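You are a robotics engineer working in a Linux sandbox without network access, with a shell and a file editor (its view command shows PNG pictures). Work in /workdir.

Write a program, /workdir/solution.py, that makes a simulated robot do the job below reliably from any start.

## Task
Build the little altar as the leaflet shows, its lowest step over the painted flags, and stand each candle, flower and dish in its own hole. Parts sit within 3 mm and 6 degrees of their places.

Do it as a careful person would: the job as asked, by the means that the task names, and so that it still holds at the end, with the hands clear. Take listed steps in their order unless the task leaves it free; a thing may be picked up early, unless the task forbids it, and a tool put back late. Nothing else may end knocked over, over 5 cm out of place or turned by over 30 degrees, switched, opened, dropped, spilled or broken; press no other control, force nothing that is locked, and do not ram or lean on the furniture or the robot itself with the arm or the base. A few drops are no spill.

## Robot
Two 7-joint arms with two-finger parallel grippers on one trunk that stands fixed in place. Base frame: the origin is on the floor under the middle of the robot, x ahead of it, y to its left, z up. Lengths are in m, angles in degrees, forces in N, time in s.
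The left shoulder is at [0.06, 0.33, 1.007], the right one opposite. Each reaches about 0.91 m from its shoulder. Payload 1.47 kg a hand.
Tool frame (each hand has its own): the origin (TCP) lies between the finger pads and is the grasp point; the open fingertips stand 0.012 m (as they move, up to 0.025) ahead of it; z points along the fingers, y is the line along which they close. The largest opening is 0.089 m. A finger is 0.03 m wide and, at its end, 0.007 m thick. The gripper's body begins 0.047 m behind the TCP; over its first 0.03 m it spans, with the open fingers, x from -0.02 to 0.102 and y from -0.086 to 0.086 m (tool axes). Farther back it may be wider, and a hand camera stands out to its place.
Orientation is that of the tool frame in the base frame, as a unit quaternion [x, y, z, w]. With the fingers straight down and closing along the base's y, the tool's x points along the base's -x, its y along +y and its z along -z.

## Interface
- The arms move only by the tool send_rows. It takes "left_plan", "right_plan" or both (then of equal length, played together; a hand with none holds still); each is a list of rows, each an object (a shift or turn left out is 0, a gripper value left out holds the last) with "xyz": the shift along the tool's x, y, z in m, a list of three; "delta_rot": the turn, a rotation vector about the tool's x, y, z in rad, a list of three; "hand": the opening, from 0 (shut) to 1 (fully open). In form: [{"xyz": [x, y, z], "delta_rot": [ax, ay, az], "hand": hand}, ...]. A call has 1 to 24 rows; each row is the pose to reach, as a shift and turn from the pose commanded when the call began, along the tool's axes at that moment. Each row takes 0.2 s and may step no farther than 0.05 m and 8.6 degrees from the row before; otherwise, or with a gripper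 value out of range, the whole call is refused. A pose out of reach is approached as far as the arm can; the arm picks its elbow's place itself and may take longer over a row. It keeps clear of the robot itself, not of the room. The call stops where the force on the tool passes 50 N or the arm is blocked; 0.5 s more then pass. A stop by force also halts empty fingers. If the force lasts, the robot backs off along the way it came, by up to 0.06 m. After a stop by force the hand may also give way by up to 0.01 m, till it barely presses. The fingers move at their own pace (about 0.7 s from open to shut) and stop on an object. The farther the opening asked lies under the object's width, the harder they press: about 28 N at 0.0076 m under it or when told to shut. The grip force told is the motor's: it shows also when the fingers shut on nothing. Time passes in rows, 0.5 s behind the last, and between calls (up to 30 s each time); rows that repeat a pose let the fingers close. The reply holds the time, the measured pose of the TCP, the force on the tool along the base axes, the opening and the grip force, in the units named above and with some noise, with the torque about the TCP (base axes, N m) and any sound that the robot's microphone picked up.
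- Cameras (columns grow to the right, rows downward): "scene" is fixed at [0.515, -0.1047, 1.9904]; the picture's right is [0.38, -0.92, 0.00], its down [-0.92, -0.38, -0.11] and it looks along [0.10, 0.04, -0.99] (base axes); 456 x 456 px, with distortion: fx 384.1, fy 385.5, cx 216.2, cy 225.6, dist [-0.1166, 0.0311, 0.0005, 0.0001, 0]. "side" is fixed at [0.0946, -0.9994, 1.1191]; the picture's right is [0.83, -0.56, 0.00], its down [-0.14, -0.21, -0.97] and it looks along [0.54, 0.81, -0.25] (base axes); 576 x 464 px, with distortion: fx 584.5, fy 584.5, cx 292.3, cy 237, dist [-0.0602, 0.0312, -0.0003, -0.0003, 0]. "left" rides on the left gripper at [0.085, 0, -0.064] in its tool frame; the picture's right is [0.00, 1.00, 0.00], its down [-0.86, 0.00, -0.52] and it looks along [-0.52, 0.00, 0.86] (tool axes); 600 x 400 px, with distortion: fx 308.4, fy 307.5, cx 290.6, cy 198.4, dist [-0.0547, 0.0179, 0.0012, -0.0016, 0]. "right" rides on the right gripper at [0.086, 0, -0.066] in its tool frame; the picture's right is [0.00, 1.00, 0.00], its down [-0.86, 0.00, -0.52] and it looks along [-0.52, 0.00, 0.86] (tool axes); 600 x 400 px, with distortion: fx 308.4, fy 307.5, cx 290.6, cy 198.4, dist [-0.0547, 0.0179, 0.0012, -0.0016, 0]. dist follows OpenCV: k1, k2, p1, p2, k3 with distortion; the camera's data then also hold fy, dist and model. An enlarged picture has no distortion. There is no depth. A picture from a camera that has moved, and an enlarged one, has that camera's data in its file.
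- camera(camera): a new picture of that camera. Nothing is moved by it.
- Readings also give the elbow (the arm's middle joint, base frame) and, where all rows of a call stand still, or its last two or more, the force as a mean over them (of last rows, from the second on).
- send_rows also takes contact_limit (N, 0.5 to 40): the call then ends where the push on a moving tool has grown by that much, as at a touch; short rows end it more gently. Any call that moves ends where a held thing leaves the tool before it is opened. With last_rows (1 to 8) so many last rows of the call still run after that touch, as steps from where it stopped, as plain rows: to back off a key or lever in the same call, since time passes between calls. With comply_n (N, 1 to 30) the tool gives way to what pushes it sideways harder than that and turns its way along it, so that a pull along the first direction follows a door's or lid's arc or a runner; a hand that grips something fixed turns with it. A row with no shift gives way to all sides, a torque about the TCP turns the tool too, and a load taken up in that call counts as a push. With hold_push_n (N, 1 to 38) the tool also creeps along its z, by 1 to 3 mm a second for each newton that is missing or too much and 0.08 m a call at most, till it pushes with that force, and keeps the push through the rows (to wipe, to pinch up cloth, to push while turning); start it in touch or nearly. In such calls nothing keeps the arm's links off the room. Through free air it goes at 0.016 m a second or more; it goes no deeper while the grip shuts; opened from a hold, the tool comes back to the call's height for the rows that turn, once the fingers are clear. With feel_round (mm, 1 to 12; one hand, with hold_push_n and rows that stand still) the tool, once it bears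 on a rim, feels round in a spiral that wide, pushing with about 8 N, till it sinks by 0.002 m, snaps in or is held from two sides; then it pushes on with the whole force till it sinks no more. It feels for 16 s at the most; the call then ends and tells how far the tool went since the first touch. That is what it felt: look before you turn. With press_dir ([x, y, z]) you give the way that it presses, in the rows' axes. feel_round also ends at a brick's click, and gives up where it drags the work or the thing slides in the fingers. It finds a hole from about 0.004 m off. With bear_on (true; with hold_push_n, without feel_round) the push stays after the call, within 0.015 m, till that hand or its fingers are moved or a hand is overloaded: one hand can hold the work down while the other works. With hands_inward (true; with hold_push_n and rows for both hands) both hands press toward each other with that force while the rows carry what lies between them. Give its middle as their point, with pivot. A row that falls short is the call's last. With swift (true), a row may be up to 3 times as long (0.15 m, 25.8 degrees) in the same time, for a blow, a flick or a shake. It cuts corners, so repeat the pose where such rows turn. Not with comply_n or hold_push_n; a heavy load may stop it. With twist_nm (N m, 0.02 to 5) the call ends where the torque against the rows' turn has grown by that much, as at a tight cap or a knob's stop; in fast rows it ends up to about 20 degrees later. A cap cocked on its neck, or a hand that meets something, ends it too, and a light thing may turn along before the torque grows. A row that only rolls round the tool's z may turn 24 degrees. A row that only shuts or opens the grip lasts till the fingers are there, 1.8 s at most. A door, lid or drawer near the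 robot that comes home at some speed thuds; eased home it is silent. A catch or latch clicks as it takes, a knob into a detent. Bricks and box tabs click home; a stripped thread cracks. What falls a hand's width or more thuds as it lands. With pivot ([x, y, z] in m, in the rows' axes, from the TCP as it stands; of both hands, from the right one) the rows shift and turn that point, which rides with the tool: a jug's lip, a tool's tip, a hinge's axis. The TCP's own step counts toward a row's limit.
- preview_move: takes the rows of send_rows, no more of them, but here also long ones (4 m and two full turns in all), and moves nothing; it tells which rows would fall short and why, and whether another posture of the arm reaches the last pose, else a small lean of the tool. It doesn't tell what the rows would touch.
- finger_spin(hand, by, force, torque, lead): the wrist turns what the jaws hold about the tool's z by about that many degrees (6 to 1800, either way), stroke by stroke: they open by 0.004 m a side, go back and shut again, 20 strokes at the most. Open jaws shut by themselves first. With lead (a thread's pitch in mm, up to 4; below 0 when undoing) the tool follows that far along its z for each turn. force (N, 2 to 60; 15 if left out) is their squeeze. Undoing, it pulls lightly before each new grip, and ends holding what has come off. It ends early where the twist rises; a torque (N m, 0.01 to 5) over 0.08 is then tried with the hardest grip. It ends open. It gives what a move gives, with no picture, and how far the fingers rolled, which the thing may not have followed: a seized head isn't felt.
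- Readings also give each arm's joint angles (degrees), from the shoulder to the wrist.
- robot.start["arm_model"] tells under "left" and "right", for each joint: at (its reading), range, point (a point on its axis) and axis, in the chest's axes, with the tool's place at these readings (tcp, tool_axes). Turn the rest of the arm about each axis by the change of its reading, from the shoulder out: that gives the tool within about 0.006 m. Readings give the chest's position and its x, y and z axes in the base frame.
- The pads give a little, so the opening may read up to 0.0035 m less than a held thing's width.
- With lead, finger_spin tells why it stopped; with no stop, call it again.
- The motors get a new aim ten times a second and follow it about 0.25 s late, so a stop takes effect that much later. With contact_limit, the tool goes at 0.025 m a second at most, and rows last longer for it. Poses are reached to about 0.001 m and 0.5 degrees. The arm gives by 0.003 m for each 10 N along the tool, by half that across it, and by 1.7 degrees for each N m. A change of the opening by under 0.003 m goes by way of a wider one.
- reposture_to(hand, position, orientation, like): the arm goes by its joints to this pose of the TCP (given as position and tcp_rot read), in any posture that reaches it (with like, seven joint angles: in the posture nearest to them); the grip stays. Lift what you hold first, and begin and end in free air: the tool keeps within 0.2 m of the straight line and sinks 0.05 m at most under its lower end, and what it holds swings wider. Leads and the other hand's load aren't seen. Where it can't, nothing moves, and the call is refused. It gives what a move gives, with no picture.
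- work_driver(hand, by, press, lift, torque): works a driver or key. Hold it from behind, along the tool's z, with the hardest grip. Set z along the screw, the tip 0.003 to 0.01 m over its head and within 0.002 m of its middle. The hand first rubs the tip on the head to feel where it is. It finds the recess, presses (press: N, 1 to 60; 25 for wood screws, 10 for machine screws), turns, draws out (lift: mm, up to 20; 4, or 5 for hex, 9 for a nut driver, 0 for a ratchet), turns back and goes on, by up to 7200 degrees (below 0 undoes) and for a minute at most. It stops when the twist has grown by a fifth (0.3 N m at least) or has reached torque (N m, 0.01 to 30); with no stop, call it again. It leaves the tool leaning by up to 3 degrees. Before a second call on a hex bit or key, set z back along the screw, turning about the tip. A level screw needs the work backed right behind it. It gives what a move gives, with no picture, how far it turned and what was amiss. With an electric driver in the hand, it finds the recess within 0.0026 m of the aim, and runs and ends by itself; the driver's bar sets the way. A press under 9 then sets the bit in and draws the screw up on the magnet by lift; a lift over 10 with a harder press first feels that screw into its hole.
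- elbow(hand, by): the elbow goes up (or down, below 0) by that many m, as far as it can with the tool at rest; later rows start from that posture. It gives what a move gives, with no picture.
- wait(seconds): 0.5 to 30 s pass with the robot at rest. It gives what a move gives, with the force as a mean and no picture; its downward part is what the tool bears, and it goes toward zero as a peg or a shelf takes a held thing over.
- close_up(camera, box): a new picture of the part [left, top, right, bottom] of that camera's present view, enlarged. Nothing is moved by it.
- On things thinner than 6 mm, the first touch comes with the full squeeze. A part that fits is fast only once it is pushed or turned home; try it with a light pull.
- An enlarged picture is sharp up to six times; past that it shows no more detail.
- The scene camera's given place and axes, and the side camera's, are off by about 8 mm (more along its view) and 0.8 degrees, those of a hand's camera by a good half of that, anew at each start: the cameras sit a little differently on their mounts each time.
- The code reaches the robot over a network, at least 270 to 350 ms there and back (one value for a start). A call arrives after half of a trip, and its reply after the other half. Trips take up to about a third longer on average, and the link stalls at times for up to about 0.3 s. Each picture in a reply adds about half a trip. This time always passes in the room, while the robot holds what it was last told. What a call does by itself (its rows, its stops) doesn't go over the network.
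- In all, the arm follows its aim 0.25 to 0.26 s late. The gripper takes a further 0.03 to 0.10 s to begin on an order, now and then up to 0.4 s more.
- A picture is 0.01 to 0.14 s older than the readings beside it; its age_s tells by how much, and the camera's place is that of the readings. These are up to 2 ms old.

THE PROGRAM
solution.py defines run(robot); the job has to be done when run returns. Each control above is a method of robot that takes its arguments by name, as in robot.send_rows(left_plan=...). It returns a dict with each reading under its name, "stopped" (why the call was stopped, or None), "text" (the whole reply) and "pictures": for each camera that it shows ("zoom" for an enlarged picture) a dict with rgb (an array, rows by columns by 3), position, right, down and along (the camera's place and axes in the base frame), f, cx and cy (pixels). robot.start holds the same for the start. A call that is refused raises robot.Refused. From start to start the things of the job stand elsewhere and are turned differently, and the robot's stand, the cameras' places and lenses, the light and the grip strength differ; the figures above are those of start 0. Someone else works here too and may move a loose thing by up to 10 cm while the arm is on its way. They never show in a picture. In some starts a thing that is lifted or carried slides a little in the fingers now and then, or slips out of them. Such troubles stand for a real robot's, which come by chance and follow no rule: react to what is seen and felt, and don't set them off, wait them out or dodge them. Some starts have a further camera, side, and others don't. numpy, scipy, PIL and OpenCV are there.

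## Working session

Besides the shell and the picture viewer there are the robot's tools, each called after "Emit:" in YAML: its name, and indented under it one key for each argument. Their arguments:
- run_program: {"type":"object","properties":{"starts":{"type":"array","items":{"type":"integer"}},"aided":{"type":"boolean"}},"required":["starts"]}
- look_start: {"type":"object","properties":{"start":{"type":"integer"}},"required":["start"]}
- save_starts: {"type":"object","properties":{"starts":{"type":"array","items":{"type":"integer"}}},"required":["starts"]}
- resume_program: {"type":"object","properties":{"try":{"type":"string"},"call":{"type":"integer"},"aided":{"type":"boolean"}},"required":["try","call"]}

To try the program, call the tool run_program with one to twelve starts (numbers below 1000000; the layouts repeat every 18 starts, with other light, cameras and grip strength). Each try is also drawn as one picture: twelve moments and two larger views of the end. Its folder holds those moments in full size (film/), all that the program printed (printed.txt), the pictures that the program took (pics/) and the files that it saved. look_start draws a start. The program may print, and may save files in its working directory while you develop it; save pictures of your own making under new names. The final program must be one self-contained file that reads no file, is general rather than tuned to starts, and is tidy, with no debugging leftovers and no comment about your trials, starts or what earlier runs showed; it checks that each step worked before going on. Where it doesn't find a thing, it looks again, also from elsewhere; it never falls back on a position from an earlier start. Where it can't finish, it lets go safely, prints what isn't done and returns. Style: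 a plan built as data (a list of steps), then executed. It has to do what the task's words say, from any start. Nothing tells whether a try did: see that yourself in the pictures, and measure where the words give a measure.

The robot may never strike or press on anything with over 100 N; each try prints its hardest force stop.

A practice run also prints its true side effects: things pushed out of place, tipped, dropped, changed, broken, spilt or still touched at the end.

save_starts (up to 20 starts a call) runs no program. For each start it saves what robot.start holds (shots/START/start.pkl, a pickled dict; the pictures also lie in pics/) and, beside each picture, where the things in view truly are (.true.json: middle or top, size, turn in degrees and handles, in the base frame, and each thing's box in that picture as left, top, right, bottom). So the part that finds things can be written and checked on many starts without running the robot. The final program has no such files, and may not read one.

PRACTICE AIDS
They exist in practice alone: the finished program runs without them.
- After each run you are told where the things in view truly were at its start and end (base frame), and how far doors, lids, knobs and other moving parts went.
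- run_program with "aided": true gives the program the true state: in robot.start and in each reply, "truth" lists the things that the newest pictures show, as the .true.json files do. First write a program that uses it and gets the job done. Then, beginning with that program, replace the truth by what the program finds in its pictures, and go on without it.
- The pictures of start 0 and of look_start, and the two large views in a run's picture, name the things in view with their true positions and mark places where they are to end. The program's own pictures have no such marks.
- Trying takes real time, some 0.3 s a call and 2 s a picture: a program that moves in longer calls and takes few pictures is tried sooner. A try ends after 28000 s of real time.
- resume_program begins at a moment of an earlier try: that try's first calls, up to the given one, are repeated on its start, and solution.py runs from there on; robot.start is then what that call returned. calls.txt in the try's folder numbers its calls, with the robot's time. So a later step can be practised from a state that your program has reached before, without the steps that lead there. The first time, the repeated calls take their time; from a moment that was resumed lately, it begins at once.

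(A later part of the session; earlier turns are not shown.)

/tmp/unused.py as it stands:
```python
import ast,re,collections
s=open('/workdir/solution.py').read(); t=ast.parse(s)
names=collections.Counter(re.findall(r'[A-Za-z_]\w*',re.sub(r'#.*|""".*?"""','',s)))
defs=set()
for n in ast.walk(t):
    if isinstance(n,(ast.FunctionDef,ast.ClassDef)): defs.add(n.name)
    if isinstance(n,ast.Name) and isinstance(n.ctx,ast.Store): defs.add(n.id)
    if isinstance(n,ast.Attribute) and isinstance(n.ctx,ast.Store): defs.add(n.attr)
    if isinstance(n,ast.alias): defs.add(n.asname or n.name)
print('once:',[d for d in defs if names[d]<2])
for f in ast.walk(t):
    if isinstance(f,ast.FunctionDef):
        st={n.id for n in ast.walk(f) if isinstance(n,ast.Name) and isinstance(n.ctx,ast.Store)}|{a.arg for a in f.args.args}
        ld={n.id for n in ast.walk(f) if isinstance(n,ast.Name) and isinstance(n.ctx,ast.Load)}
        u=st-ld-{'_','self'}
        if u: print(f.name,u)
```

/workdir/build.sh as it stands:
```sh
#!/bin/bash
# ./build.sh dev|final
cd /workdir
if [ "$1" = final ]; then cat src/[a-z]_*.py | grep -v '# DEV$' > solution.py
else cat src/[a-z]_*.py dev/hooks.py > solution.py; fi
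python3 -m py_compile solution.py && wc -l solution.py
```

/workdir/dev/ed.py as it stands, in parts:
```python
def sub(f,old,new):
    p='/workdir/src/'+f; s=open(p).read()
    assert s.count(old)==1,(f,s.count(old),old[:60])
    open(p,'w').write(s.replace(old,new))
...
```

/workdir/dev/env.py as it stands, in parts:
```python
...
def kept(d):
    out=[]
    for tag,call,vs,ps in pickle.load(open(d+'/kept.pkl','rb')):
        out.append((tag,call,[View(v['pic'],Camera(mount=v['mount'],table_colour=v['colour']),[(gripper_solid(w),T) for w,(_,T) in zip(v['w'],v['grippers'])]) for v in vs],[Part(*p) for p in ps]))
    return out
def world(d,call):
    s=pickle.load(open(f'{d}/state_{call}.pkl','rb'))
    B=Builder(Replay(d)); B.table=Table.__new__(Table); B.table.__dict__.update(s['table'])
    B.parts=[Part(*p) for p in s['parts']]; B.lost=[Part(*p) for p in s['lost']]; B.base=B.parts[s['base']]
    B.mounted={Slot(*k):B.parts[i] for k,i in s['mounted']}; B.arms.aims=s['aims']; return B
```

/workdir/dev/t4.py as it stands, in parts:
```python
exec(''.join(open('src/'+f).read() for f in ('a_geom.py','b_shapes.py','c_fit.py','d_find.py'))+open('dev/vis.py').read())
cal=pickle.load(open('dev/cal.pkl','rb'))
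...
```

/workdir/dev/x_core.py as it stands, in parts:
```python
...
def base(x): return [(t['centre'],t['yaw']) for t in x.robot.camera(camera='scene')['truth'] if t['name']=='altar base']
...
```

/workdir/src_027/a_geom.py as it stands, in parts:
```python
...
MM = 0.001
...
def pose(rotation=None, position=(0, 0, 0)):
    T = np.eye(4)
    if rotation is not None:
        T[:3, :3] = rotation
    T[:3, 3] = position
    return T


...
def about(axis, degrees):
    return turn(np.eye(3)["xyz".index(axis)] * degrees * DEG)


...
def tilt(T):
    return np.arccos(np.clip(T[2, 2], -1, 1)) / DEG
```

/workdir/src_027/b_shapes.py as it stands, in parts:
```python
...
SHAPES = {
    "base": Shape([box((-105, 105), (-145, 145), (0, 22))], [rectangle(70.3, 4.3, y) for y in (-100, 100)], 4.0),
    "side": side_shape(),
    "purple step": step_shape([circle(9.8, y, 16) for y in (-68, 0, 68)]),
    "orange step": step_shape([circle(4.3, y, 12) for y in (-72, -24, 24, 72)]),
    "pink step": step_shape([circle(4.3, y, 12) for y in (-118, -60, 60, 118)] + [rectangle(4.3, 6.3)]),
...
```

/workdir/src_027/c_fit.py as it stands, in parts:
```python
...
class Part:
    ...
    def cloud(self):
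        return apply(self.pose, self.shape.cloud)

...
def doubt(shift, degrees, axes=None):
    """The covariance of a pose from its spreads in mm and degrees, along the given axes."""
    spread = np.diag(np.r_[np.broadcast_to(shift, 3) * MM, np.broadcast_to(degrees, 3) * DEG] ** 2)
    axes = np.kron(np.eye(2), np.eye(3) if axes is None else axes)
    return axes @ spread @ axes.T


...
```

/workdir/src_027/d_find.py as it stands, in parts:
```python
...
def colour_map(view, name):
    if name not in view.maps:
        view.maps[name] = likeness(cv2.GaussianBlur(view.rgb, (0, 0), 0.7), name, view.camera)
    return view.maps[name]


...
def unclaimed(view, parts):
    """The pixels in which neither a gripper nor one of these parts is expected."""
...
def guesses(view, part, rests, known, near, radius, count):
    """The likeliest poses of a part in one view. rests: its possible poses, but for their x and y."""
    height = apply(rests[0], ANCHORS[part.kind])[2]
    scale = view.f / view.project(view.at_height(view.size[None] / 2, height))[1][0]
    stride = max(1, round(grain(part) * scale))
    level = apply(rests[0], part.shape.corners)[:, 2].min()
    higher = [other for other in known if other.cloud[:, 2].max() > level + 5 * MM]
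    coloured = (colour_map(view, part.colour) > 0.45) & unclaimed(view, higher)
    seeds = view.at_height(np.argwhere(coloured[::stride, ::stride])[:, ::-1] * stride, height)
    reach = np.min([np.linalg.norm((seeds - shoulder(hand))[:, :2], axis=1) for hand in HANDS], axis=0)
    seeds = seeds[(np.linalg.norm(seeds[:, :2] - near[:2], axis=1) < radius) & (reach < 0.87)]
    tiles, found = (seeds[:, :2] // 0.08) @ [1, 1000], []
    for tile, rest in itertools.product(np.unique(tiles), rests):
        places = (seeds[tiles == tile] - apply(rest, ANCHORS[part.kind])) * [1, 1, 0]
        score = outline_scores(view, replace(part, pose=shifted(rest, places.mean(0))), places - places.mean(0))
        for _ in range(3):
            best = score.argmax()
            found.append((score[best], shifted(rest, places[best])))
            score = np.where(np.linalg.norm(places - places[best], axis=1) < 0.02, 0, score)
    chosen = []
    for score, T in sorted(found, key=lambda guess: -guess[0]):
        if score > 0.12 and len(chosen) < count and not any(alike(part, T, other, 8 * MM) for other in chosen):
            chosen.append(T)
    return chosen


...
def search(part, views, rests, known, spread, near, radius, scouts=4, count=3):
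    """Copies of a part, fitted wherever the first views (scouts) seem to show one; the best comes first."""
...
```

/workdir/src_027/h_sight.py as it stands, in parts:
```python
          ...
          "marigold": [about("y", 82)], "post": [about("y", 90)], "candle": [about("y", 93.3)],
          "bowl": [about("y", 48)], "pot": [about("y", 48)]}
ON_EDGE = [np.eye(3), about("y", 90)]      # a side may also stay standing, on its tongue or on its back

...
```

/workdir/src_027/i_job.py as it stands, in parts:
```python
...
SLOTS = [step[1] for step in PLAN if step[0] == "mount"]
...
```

```bash
cd /workdir && for s in 274 272; do echo == $s; sed -n '/DROP/,$p' runs/028_start$s/log.txt | grep -v "trial\|watch\|goal" | cut -c1-190 | head -42; done
```

```text
== 274
[240 p60 499s c50] DROP 4 13 18 [ 0.686 -0.014  0.919]
[243 p60 503s c50] TROUBLE the pink step slipped out of the fingers 
[260 p64 544s c51] settled 0.06 (-5.7 -1.9 -31.6|-1.0 22.2 -0.8)
[260 p64 544s c53] seek pink step 0 0.752 [((0.33), array([ 0.733, -0.061,  0.774])), ((0.29), array([ 0.726, -0.055,  0.77 ]))]
[260 p64 544s c55] seek pink step 0 0.74 [((0.28), array([ 0.717, -0.047,  0.765])), ((0.14), array([ 0.763, -0.084,  0.755]))]
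[260 p64 544s c57] seek pink step 0 0.759 [((0.94), array([ 0.689, -0.029,  0.813])), ((0.4), array([ 0.683, -0.023,  0.785]))]
[260 p64 544s c61] slide pink step right <0.676 -0.008 0.859 yaw30 lean10 sp66 q[ 1 51 -3]> [ 0.    -0.075  0.   ]
[265 p65 565s c61] refit pink step 0.95 (-0.3 -0.3 0.6|-0.1 0.1 0.1)
[267 p65 573s c61] slid (0.4 0.1 0.6|-0.1 -0.1 -0.1) (-0.3 -74.9 -21.2|-0.1 0.2 0.4) [-1.0, 1.1, -0.5] None
[268 p65 575s c61] TROUBLE the pink step couldn't be lifted from where it lay 
[281 p69 604s c63] settled 0.1 (6.4 2.7 16.8|-1.1 1.7 0.7)
[281 p69 604s c65] seek pink step 0 0.752 [((0.33), array([ 0.722, -0.056,  0.789])), ((0.21), array([ 0.734, -0.063,  0.771]))]
[281 p69 604s c66] seek pink step 0 0.74 [((0.22), array([ 0.72 , -0.049,  0.771]))]
[281 p69 604s c68] seek pink step 0 0.759 [((0.29), array([ 0.693, -0.026,  0.776])), ((0.15), array([ 0.716, -0.01 ,  0.767]))]
[281 p69 604s c71] seek pink step 0 0.8 [((0.23), array([ 0.685, -0.026,  0.802])), ((0.12), array([ 0.676, -0.015,  0.804]))]
[281 p69 604s c73] seek pink step 0 0.83 [((0.2), array([ 0.699, -0.037,  0.83 ])), ((0.1), array([ 0.683, -0.114,  0.833]))]
[322 p82 700s c77] seek pink step 0 0.752 [((0.29), array([ 0.734, -0.062,  0.772]))]
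[322 p82 700s c79] seek pink step 0 0.74 [((0.29), array([ 0.719, -0.048,  0.771]))]
[322 p82 700s c82] seek pink step 0 0.759 [((0.35), array([ 0.691, -0.023,  0.774]))]
[322 p82 700s c85] seek pink step 0 0.8 [((0.31), array([ 0.685, -0.025,  0.799])), ((0.13), array([ 0.703, -0.054,  0.807]))]
[322 p82 700s c89] seek pink step 0 0.83 [((0.2), array([ 0.69 , -0.037,  0.826])), ((0.1), array([ 0.722, -0.077,  0.833]))]
[322 p82 700s c89] TROUBLE the pink step isn't to be seen 
[334 p86 739s c91] settled 0.08 (5.0 2.8 16.3|1.4 0.8 -1.2)
[334 p86 739s c92] seek pink step 0 0.752 [((0.45), array([ 0.722, -0.056,  0.793])), ((0.25), array([ 0.742, -0.07 ,  0.775]))]
[334 p86 739s c94] seek pink step 0 0.74 [((0.25), array([ 0.72 , -0.051,  0.774]))]
[334 p86 739s c96] seek pink step 0 0.759 [((0.62), array([ 0.693, -0.034,  0.808])), ((0.31), array([ 0.688, -0.029,  0.784]))]
[334 p86 739s c98] seek pink step 0 0.8 [((0.31), array([ 0.694, -0.035,  0.81 ])), ((0.13), array([ 0.691, -0.039,  0.801]))]
[334 p86 739s c101] seek pink step 0 0.83 [((0.27), array([ 0.654, -0.005,  0.837])), ((0.18), array([ 0.668, -0.015,  0.825]))]
[375 p99 833s c104] seek pink step 0 0.752 [((0.28), array([ 0.735, -0.061,  0.777])), ((0.16), array([ 0.727, -0.043,  0.763]))]
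[375 p99 833s c106] seek pink step 0 0.74 []
[375 p99 833s c108] seek pink step 0 0.759 [((0.19), array([ 0.697, -0.015,  0.769])), ((0.1), array([ 0.705, -0.088,  0.766]))]
[375 p99 833s c110] seek pink step 0 0.8 [((0.13), array([ 0.705, -0.037,  0.799])), ((0.07), array([ 0.729, -0.048,  0.804]))]
[375 p99 833s c113] seek pink step 0 0.83 [((0.11), array([ 0.691, -0.059,  0.834])), ((0.08), array([ 0.662, -0.011,  0.833]))]
[375 p99 833s c118] slide pink step right <0.680 -0.012 0.852 yaw30 lean10 sp65 q[ 1 51 -3]> [ 0.    -0.075  0.   ]
[379 p100 856s c118] refit pink step 0.95 (0.3 -1.3 3.0|0.4 1.6 0.7)
[380 p100 859s c118] TROUBLE the pink step couldn't be lifted from where it lay 
[394 p104 890s c119] settled 0.94 (0.7 -1.1 2.7|0.6 1.6 0.6)
[394 p104 890s c124] slide pink step right <0.681 -0.013 0.856 yaw30 lean10 sp64 q[ 1 51 -4]> [ 0.    -0.075  0.   ]
[398 p105 904s c124] refit pink step 0.95 (-0.1 -0.2 0.3|-0.2 0.1 0.2)
[400 p105 912s c124] slid (0.4 0.1 0.7|0.2 -0.2 -0.1) (-0.8 -75.1 -22.4|-0.2 0.4 0.1) [-0.9, 0.1, 0.3] None
[401 p105 914s c124] TROUBLE the pink step couldn't be lifted from where it lay 
[416 p109 946s c125] settled 0.15 (6.7 4.6 15.6|3.9 -3.1 -2.0)
== 272
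[210 p52 433s c48] DROP 3 4 21 [0.629 0.254 0.878]
[213 p52 439s c48] TROUBLE the orange step slipped out of the fingers 
[230 p56 477s c50] settled 0.07 (1.5 7.1 -33.3|-20.0 3.0 0.9)
[230 p56 477s c52] seek orange step 0 0.752 []
[230 p56 477s c54] seek orange step 0 0.74 []
[230 p56 477s c56] seek orange step 0 0.759 []
[230 p56 477s c58] seek orange step 0 0.8 [((0.41), array([0.676, 0.285, 0.773])), ((0.2), array([0.665, 0.27 , 0.798]))]
[271 p69 570s c62] seek orange step 0 0.752 []
[271 p69 570s c65] seek orange step 0 0.74 [((0.38), array([0.557, 0.309, 0.763])), ((0.12), array([0.662, 0.358, 0.738]))]
[271 p69 570s c67] seek orange step 0 0.759 []
[271 p69 570s c69] seek orange step 0 0.8 [((0.24), array([0.675, 0.278, 0.787])), ((0.14), array([0.71 , 0.269, 0.797]))]
[271 p69 570s c69] TROUBLE the orange step isn't to be seen 
[284 p73 606s c71] settled 0.07 (-10.6 4.4 -29.1|-22.2 2.7 -0.4)
[284 p73 606s c74] seek orange step 0 0.752 []
[284 p73 606s c76] seek orange step 0 0.74 []
[284 p73 606s c78] seek orange step 0 0.759 []
[284 p73 606s c80] seek orange step 0 0.8 [((0.18), array([0.673, 0.266, 0.799]))]
[326 p86 699s c82] seek orange step 0 0.752 []
[326 p86 699s c84] seek orange step 0 0.74 []
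[326 p86 699s c85] seek orange step 0 0.759 []
[326 p86 699s c87] seek orange step 0 0.8 [((0.88), array([0.678, 0.285, 0.767])), ((0.3), array([0.711, 0.274, 0.781]))]
[326 p86 699s c88] take orange step left 2.9 <0.625 0.297 0.779 yaw-11 lean-10 sp108 q[  7  61 -14]> <0.629 -0.008 0.838 yaw-91 lean-10 sp36 q[ -9  73 -55]>
[329 p87 710s c88] refit orange step 0.97 (1.0 1.0 -2.9|8.1 -2.0 -0.1)
[329 p87 710s c88] take orange step left 3.1 <0.625 0.296 0.776 yaw-11 lean-10 sp116 q[-2 58 -6]> <0.629 -0.008 0.838 yaw-91 lean-10 sp36 q[ -9  73 -55]>
[332 p88 714s c88] refit orange step 0.97 (-0.0 -0.1 -0.1|0.4 0.0 0.0)
[335 p89 717s c88] refit orange step 0.97 (-0.4 0.1 -0.3|-0.5 0.1 -0.0)
[338 p90 722s c88] refit orange step 0.87 (-0.3 0.0 -0.3|-0.5 0.2 -0.0)
[339 p90 724s c88] grip 0.056 [0.1, 0.2, -0.2] (0.0 0.9 -0.1|-0.1 0.1 0.1)
[348 p92 745s c89] gauge 0.98 (-0.1 -0.6 0.1|-0.2 0.6 0.0) 0.65 (1.2 0.4 0.1|-0.0 -0.0 0.3)
[350 p92 751s c89] gap (0.7 0.4 -0.0|-0.2 -0.1 -0.1) [-0.1, -0.5, 0.6] stopped in row 14 (left hand): the force on the tool changed by as much as was asked; the commanded pose now lies on th
[355 p94 756s c89] misfit 0.98 (-0.3 0.3 0.1|0.0 -0.0 -0.2) orange step
[355 p94 756s c89] == mount pink step at (60, 0, 112)
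[355 p94 756s c90] take pink step left 3.7 <0.777 0.261 0.772 yaw1 lean19 sp83 q[11 28 -2]> <0.688 -0.062 0.869 yaw-91 lean20 sp17 q[ 20  65 -71]>
[359 p95 765s c90] refit pink step 0.99 (1.0 0.7 -3.0|6.6 -0.5 -0.2)
[359 p95 765s c90] take pink step left 3.8 <0.778 0.260 0.769 yaw1 lean20 sp83 q[-3 27  9]> <0.688 -0.062 0.869 yaw-91 lean20 sp17 q[ 20  65 -71]>
[362 p96 768s c90] refit pink step 0.99 (-0.1 -0.0 0.2|0.8 0.0 0.0)
[365 p97 772s c90] refit pink step 0.98 (0.0 -0.0 0.0|0.2 0.0 0.0)
[368 p98 777s c90] refit pink step 0.89 (0.0 -0.0 -0.4|0.4 0.1 0.0)
[369 p98 779s c90] grip 0.0559 [0.6, -0.8, 0.1] (-0.9 0.7 1.3|-0.1 -0.0 -0.0)
[377 p100 793s c91] gauge 0.98 (-0.1 -1.6 -5.2|-0.5 -0.0 -0.0) 0.89 (-0.5 0.1 -0.5|-0.0 0.0 -0.1)
[379 p100 800s c91] gap (0.2 0.5 -0.3|-0.2 0.0 0.1) [-0.1, 0.4, -0.6] stopped in row 14 (left hand): the force on the tool changed by as much as was asked; the commanded pose now lies on the
[384 p102 804s c91] misfit 0.97 (0.2 0.0 -0.0|-0.1 0.2 -0.3) pink step
```

```bash
cd /workdir && cat > /tmp/e.py <<'E'
exec(open('dev/ed.py').read())
sub('d_find.py','''    higher = [other for other in known if other.cloud[:, 2].max() > level + 5 * MM]
    coloured = (colour_map(view, part.colour) > 0.45) & unclaimed(view, higher)
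''','''    higher = [other for other in known if other.cloud[:, 2].max() > level + 5 * MM and "step" not in other.kind]
    coloured = (colour_map(view, part.colour) > 0.45) & unclaimed(view, higher)
''')
sub('h_sight.py','''          "bowl": [about("y", 48)], "pot": [about("y", 48)]}
''','''          "bowl": [about("y", 48)], "pot": [about("y", 48)],
          **{kind: [about("x", 11), about("x", 23)] for kind in SHAPES if "step" in kind}}
''')
E
python3 /tmp/e.py
python3 dev/replay.py runs/028_start272 285 >/dev/null 2>&1 & python3 dev/replay.py runs/028_start274 335 > /dev/null 2>&1; wait
cat > /tmp/t7.py <<'E'
exec(open('dev/env.py').read())
import time
d=sys.argv[1]; col=sys.argv[2]; near=np.array(eval(sys.argv[3]))
B=world('runs/026_start249',170)
for tag,call,views,known in [k for k in kept(d) if k[0]=='seek']:
    if len(views)>5: continue
    B.base=[p for p in known if p.kind=='base'][0]; B.parts=known; B.mounted={s:None for s in SLOTS[:int(sys.argv[4])]}; B.table.height=B.base.pose[2,3]
    part=Part(col,col+' step',pose(None,near)); t=time.time(); out=[]
    for rests in B.rests(part):
        model = Part(part.colour, part.kind, rests[0], sunk=tilt(rests[0]) < 30)
        finds = search(model, views, rests, known, doubt([6,6,5],5), near, 0.22, count=3 if model.fallen else 6)
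        out.append('%d/%.3f:%s'%(round(tilt(rests[0])),rests[0][2,3],'%.2f'%finds[0].support if finds else '-'))
    print(d[-3:],call,' '.join(out),'%.0fs'%(time.time()-t),flush=True)
E
python3 /tmp/t7.py runs/028_start272 orange "[.63,.254,.8]" 3 > /tmp/o1 & python3 /tmp/t7.py runs/028_start274 pink "[.686,-.03,.82]" 4; wait; cat /tmp/o1
```

```text
274 260 0/0.752:0.33 11/0.766:0.43 23/0.793:0.95 0/0.740:0.29 11/0.785:0.63 23/0.812:0.95 0/0.759:0.87 11/0.826:0.48 23/0.853:0.38 0/0.800:0.33 11/0.856:0.31 23/0.883:0.24 0/0.830:0.32 33s
274 281 0/0.752:0.41 11/0.766:0.51 23/0.793:0.96 0/0.740:0.22 11/0.785:0.89 23/0.812:0.96 0/0.759:0.30 11/0.826:0.34 23/0.853:0.49 0/0.800:0.23 11/0.856:0.23 23/0.883:0.16 0/0.830:0.22 36s
274 334 0/0.752:0.45 11/0.766:0.54 23/0.793:0.95 0/0.740:0.26 11/0.785:0.95 23/0.812:0.95 0/0.759:0.78 11/0.826:0.38 23/0.853:0.58 0/0.800:0.31 11/0.856:0.23 23/0.883:0.22 0/0.830:0.26 35s
272 230 0/0.752:- 11/0.766:0.53 23/0.793:0.32 0/0.740:- 11/0.785:0.89 23/0.812:0.25 0/0.759:- 11/0.826:0.17 23/0.853:0.16 0/0.800:0.41 31s
272 284 0/0.752:- 11/0.766:0.80 23/0.793:0.30 0/0.740:- 11/0.785:0.79 23/0.812:0.23 0/0.759:- 11/0.826:0.16 23/0.853:0.14 0/0.800:0.18 33s
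```

```bash
cd /workdir && ./build.sh final && awk 'length>120' solution.py | head && python3 /tmp/unused.py; wc -l solution.py; grep -n -i "debug\|DEV\|hook\|truth\|start [0-9]\|pickle\|open(" solution.py | head -20; grep -n "FALLEN" solution.py
```

```text
2025 solution.py
once: ['run']
2025 solution.py
1069:FALLEN_GRIPS = {"side": [((90, -90), 60, (60, 0, 78), 4, pitch) for pitch in (0, 180)]
1078:    for yaws, width, spot, height, pitch in FALLEN_GRIPS[kind]:
1109:    elif part.fallen and part.kind in FALLEN_GRIPS:
1421:FALLEN = {"side": [about("x", 90), about("x", -90)], "arch": [about("y", 94.5)], "cross": [about("y", 94)],
1560:            for lean in FALLEN.get(part.kind, []) + ON_EDGE * (part.kind == "side"):
1786:        leans = [np.eye(3)] if stands else ON_EDGE if part.on_edge else FALLEN[part.kind]
```

```bash
cd /workdir && sed -n 1410,1435p solution.py
```

```text
# The kit, in the order in which it is looked for: colour, kind, number, height as laid out (mm).
KIT = [("brown", "base", 1, 0), ("purple", "purple step", 1, 12), ("pink", "pink step", 1, 12),
       ("orange", "orange step", 1, 12), ("wood", "side", 2, 20), ("yellow", "marigold", 2, 16),
       ("green", "arch", 1, 0), ("green", "cross", 1, 16), ("blue", "candle", 2, 16), ("cream", "bowl", 2, 6),
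       ("red", "pot", 1, 6), ("wood", "post", 2, 16), ("white", "candle", 2, 16)]

# The least support for a part that is where it was expected, for one found elsewhere, and for no doubt left.
SEEN, FOUND, SURE = 0.26, 0.44, 0.62

# How the parts lie that have fallen over.
FALLEN = {"side": [about("x", 90), about("x", -90)], "arch": [about("y", 94.5)], "cross": [about("y", 94)],
          "marigold": [about("y", 82)], "post": [about("y", 90)], "candle": [about("y", 93.3)],
          "bowl": [about("y", 48)], "pot": [about("y", 48)],
          **{kind: [about("x", 11), about("x", 23)] for kind in SHAPES if "step" in kind}}
ON_EDGE = [np.eye(3), about("y", 90)]      # a side may also stay standing, on its tongue or on its back


def spread(part, shift):
    """How far a resting part may be from where it is thought to be."""
    if part.fallen:
        return doubt(shift, 5)
    if "step" in part.kind:
        return doubt(shift, [1, 5, 3], part.pose[:3, :3])
    return doubt(shift, [0.005, 0.005, 3] if part.kind == "base" else [0.03, 0.03, 6])
```

```bash
cd /workdir && grep -n "How the parts lie that have fallen over" src/*.py && sed -i 's/# How the parts lie that have fallen over\./# How the parts lie that have fallen over, or lean on another as a step may./' src/*.py && ./build.sh final && python3 -c "import ast;ast.parse(open('solution.py').read())" && rm -rf src_029 && cp -r src src_029 && cp solution.py cand_029.py
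```

```text
src/h_sight.py:14:# How the parts lie that have fallen over.
2025 solution.py
```

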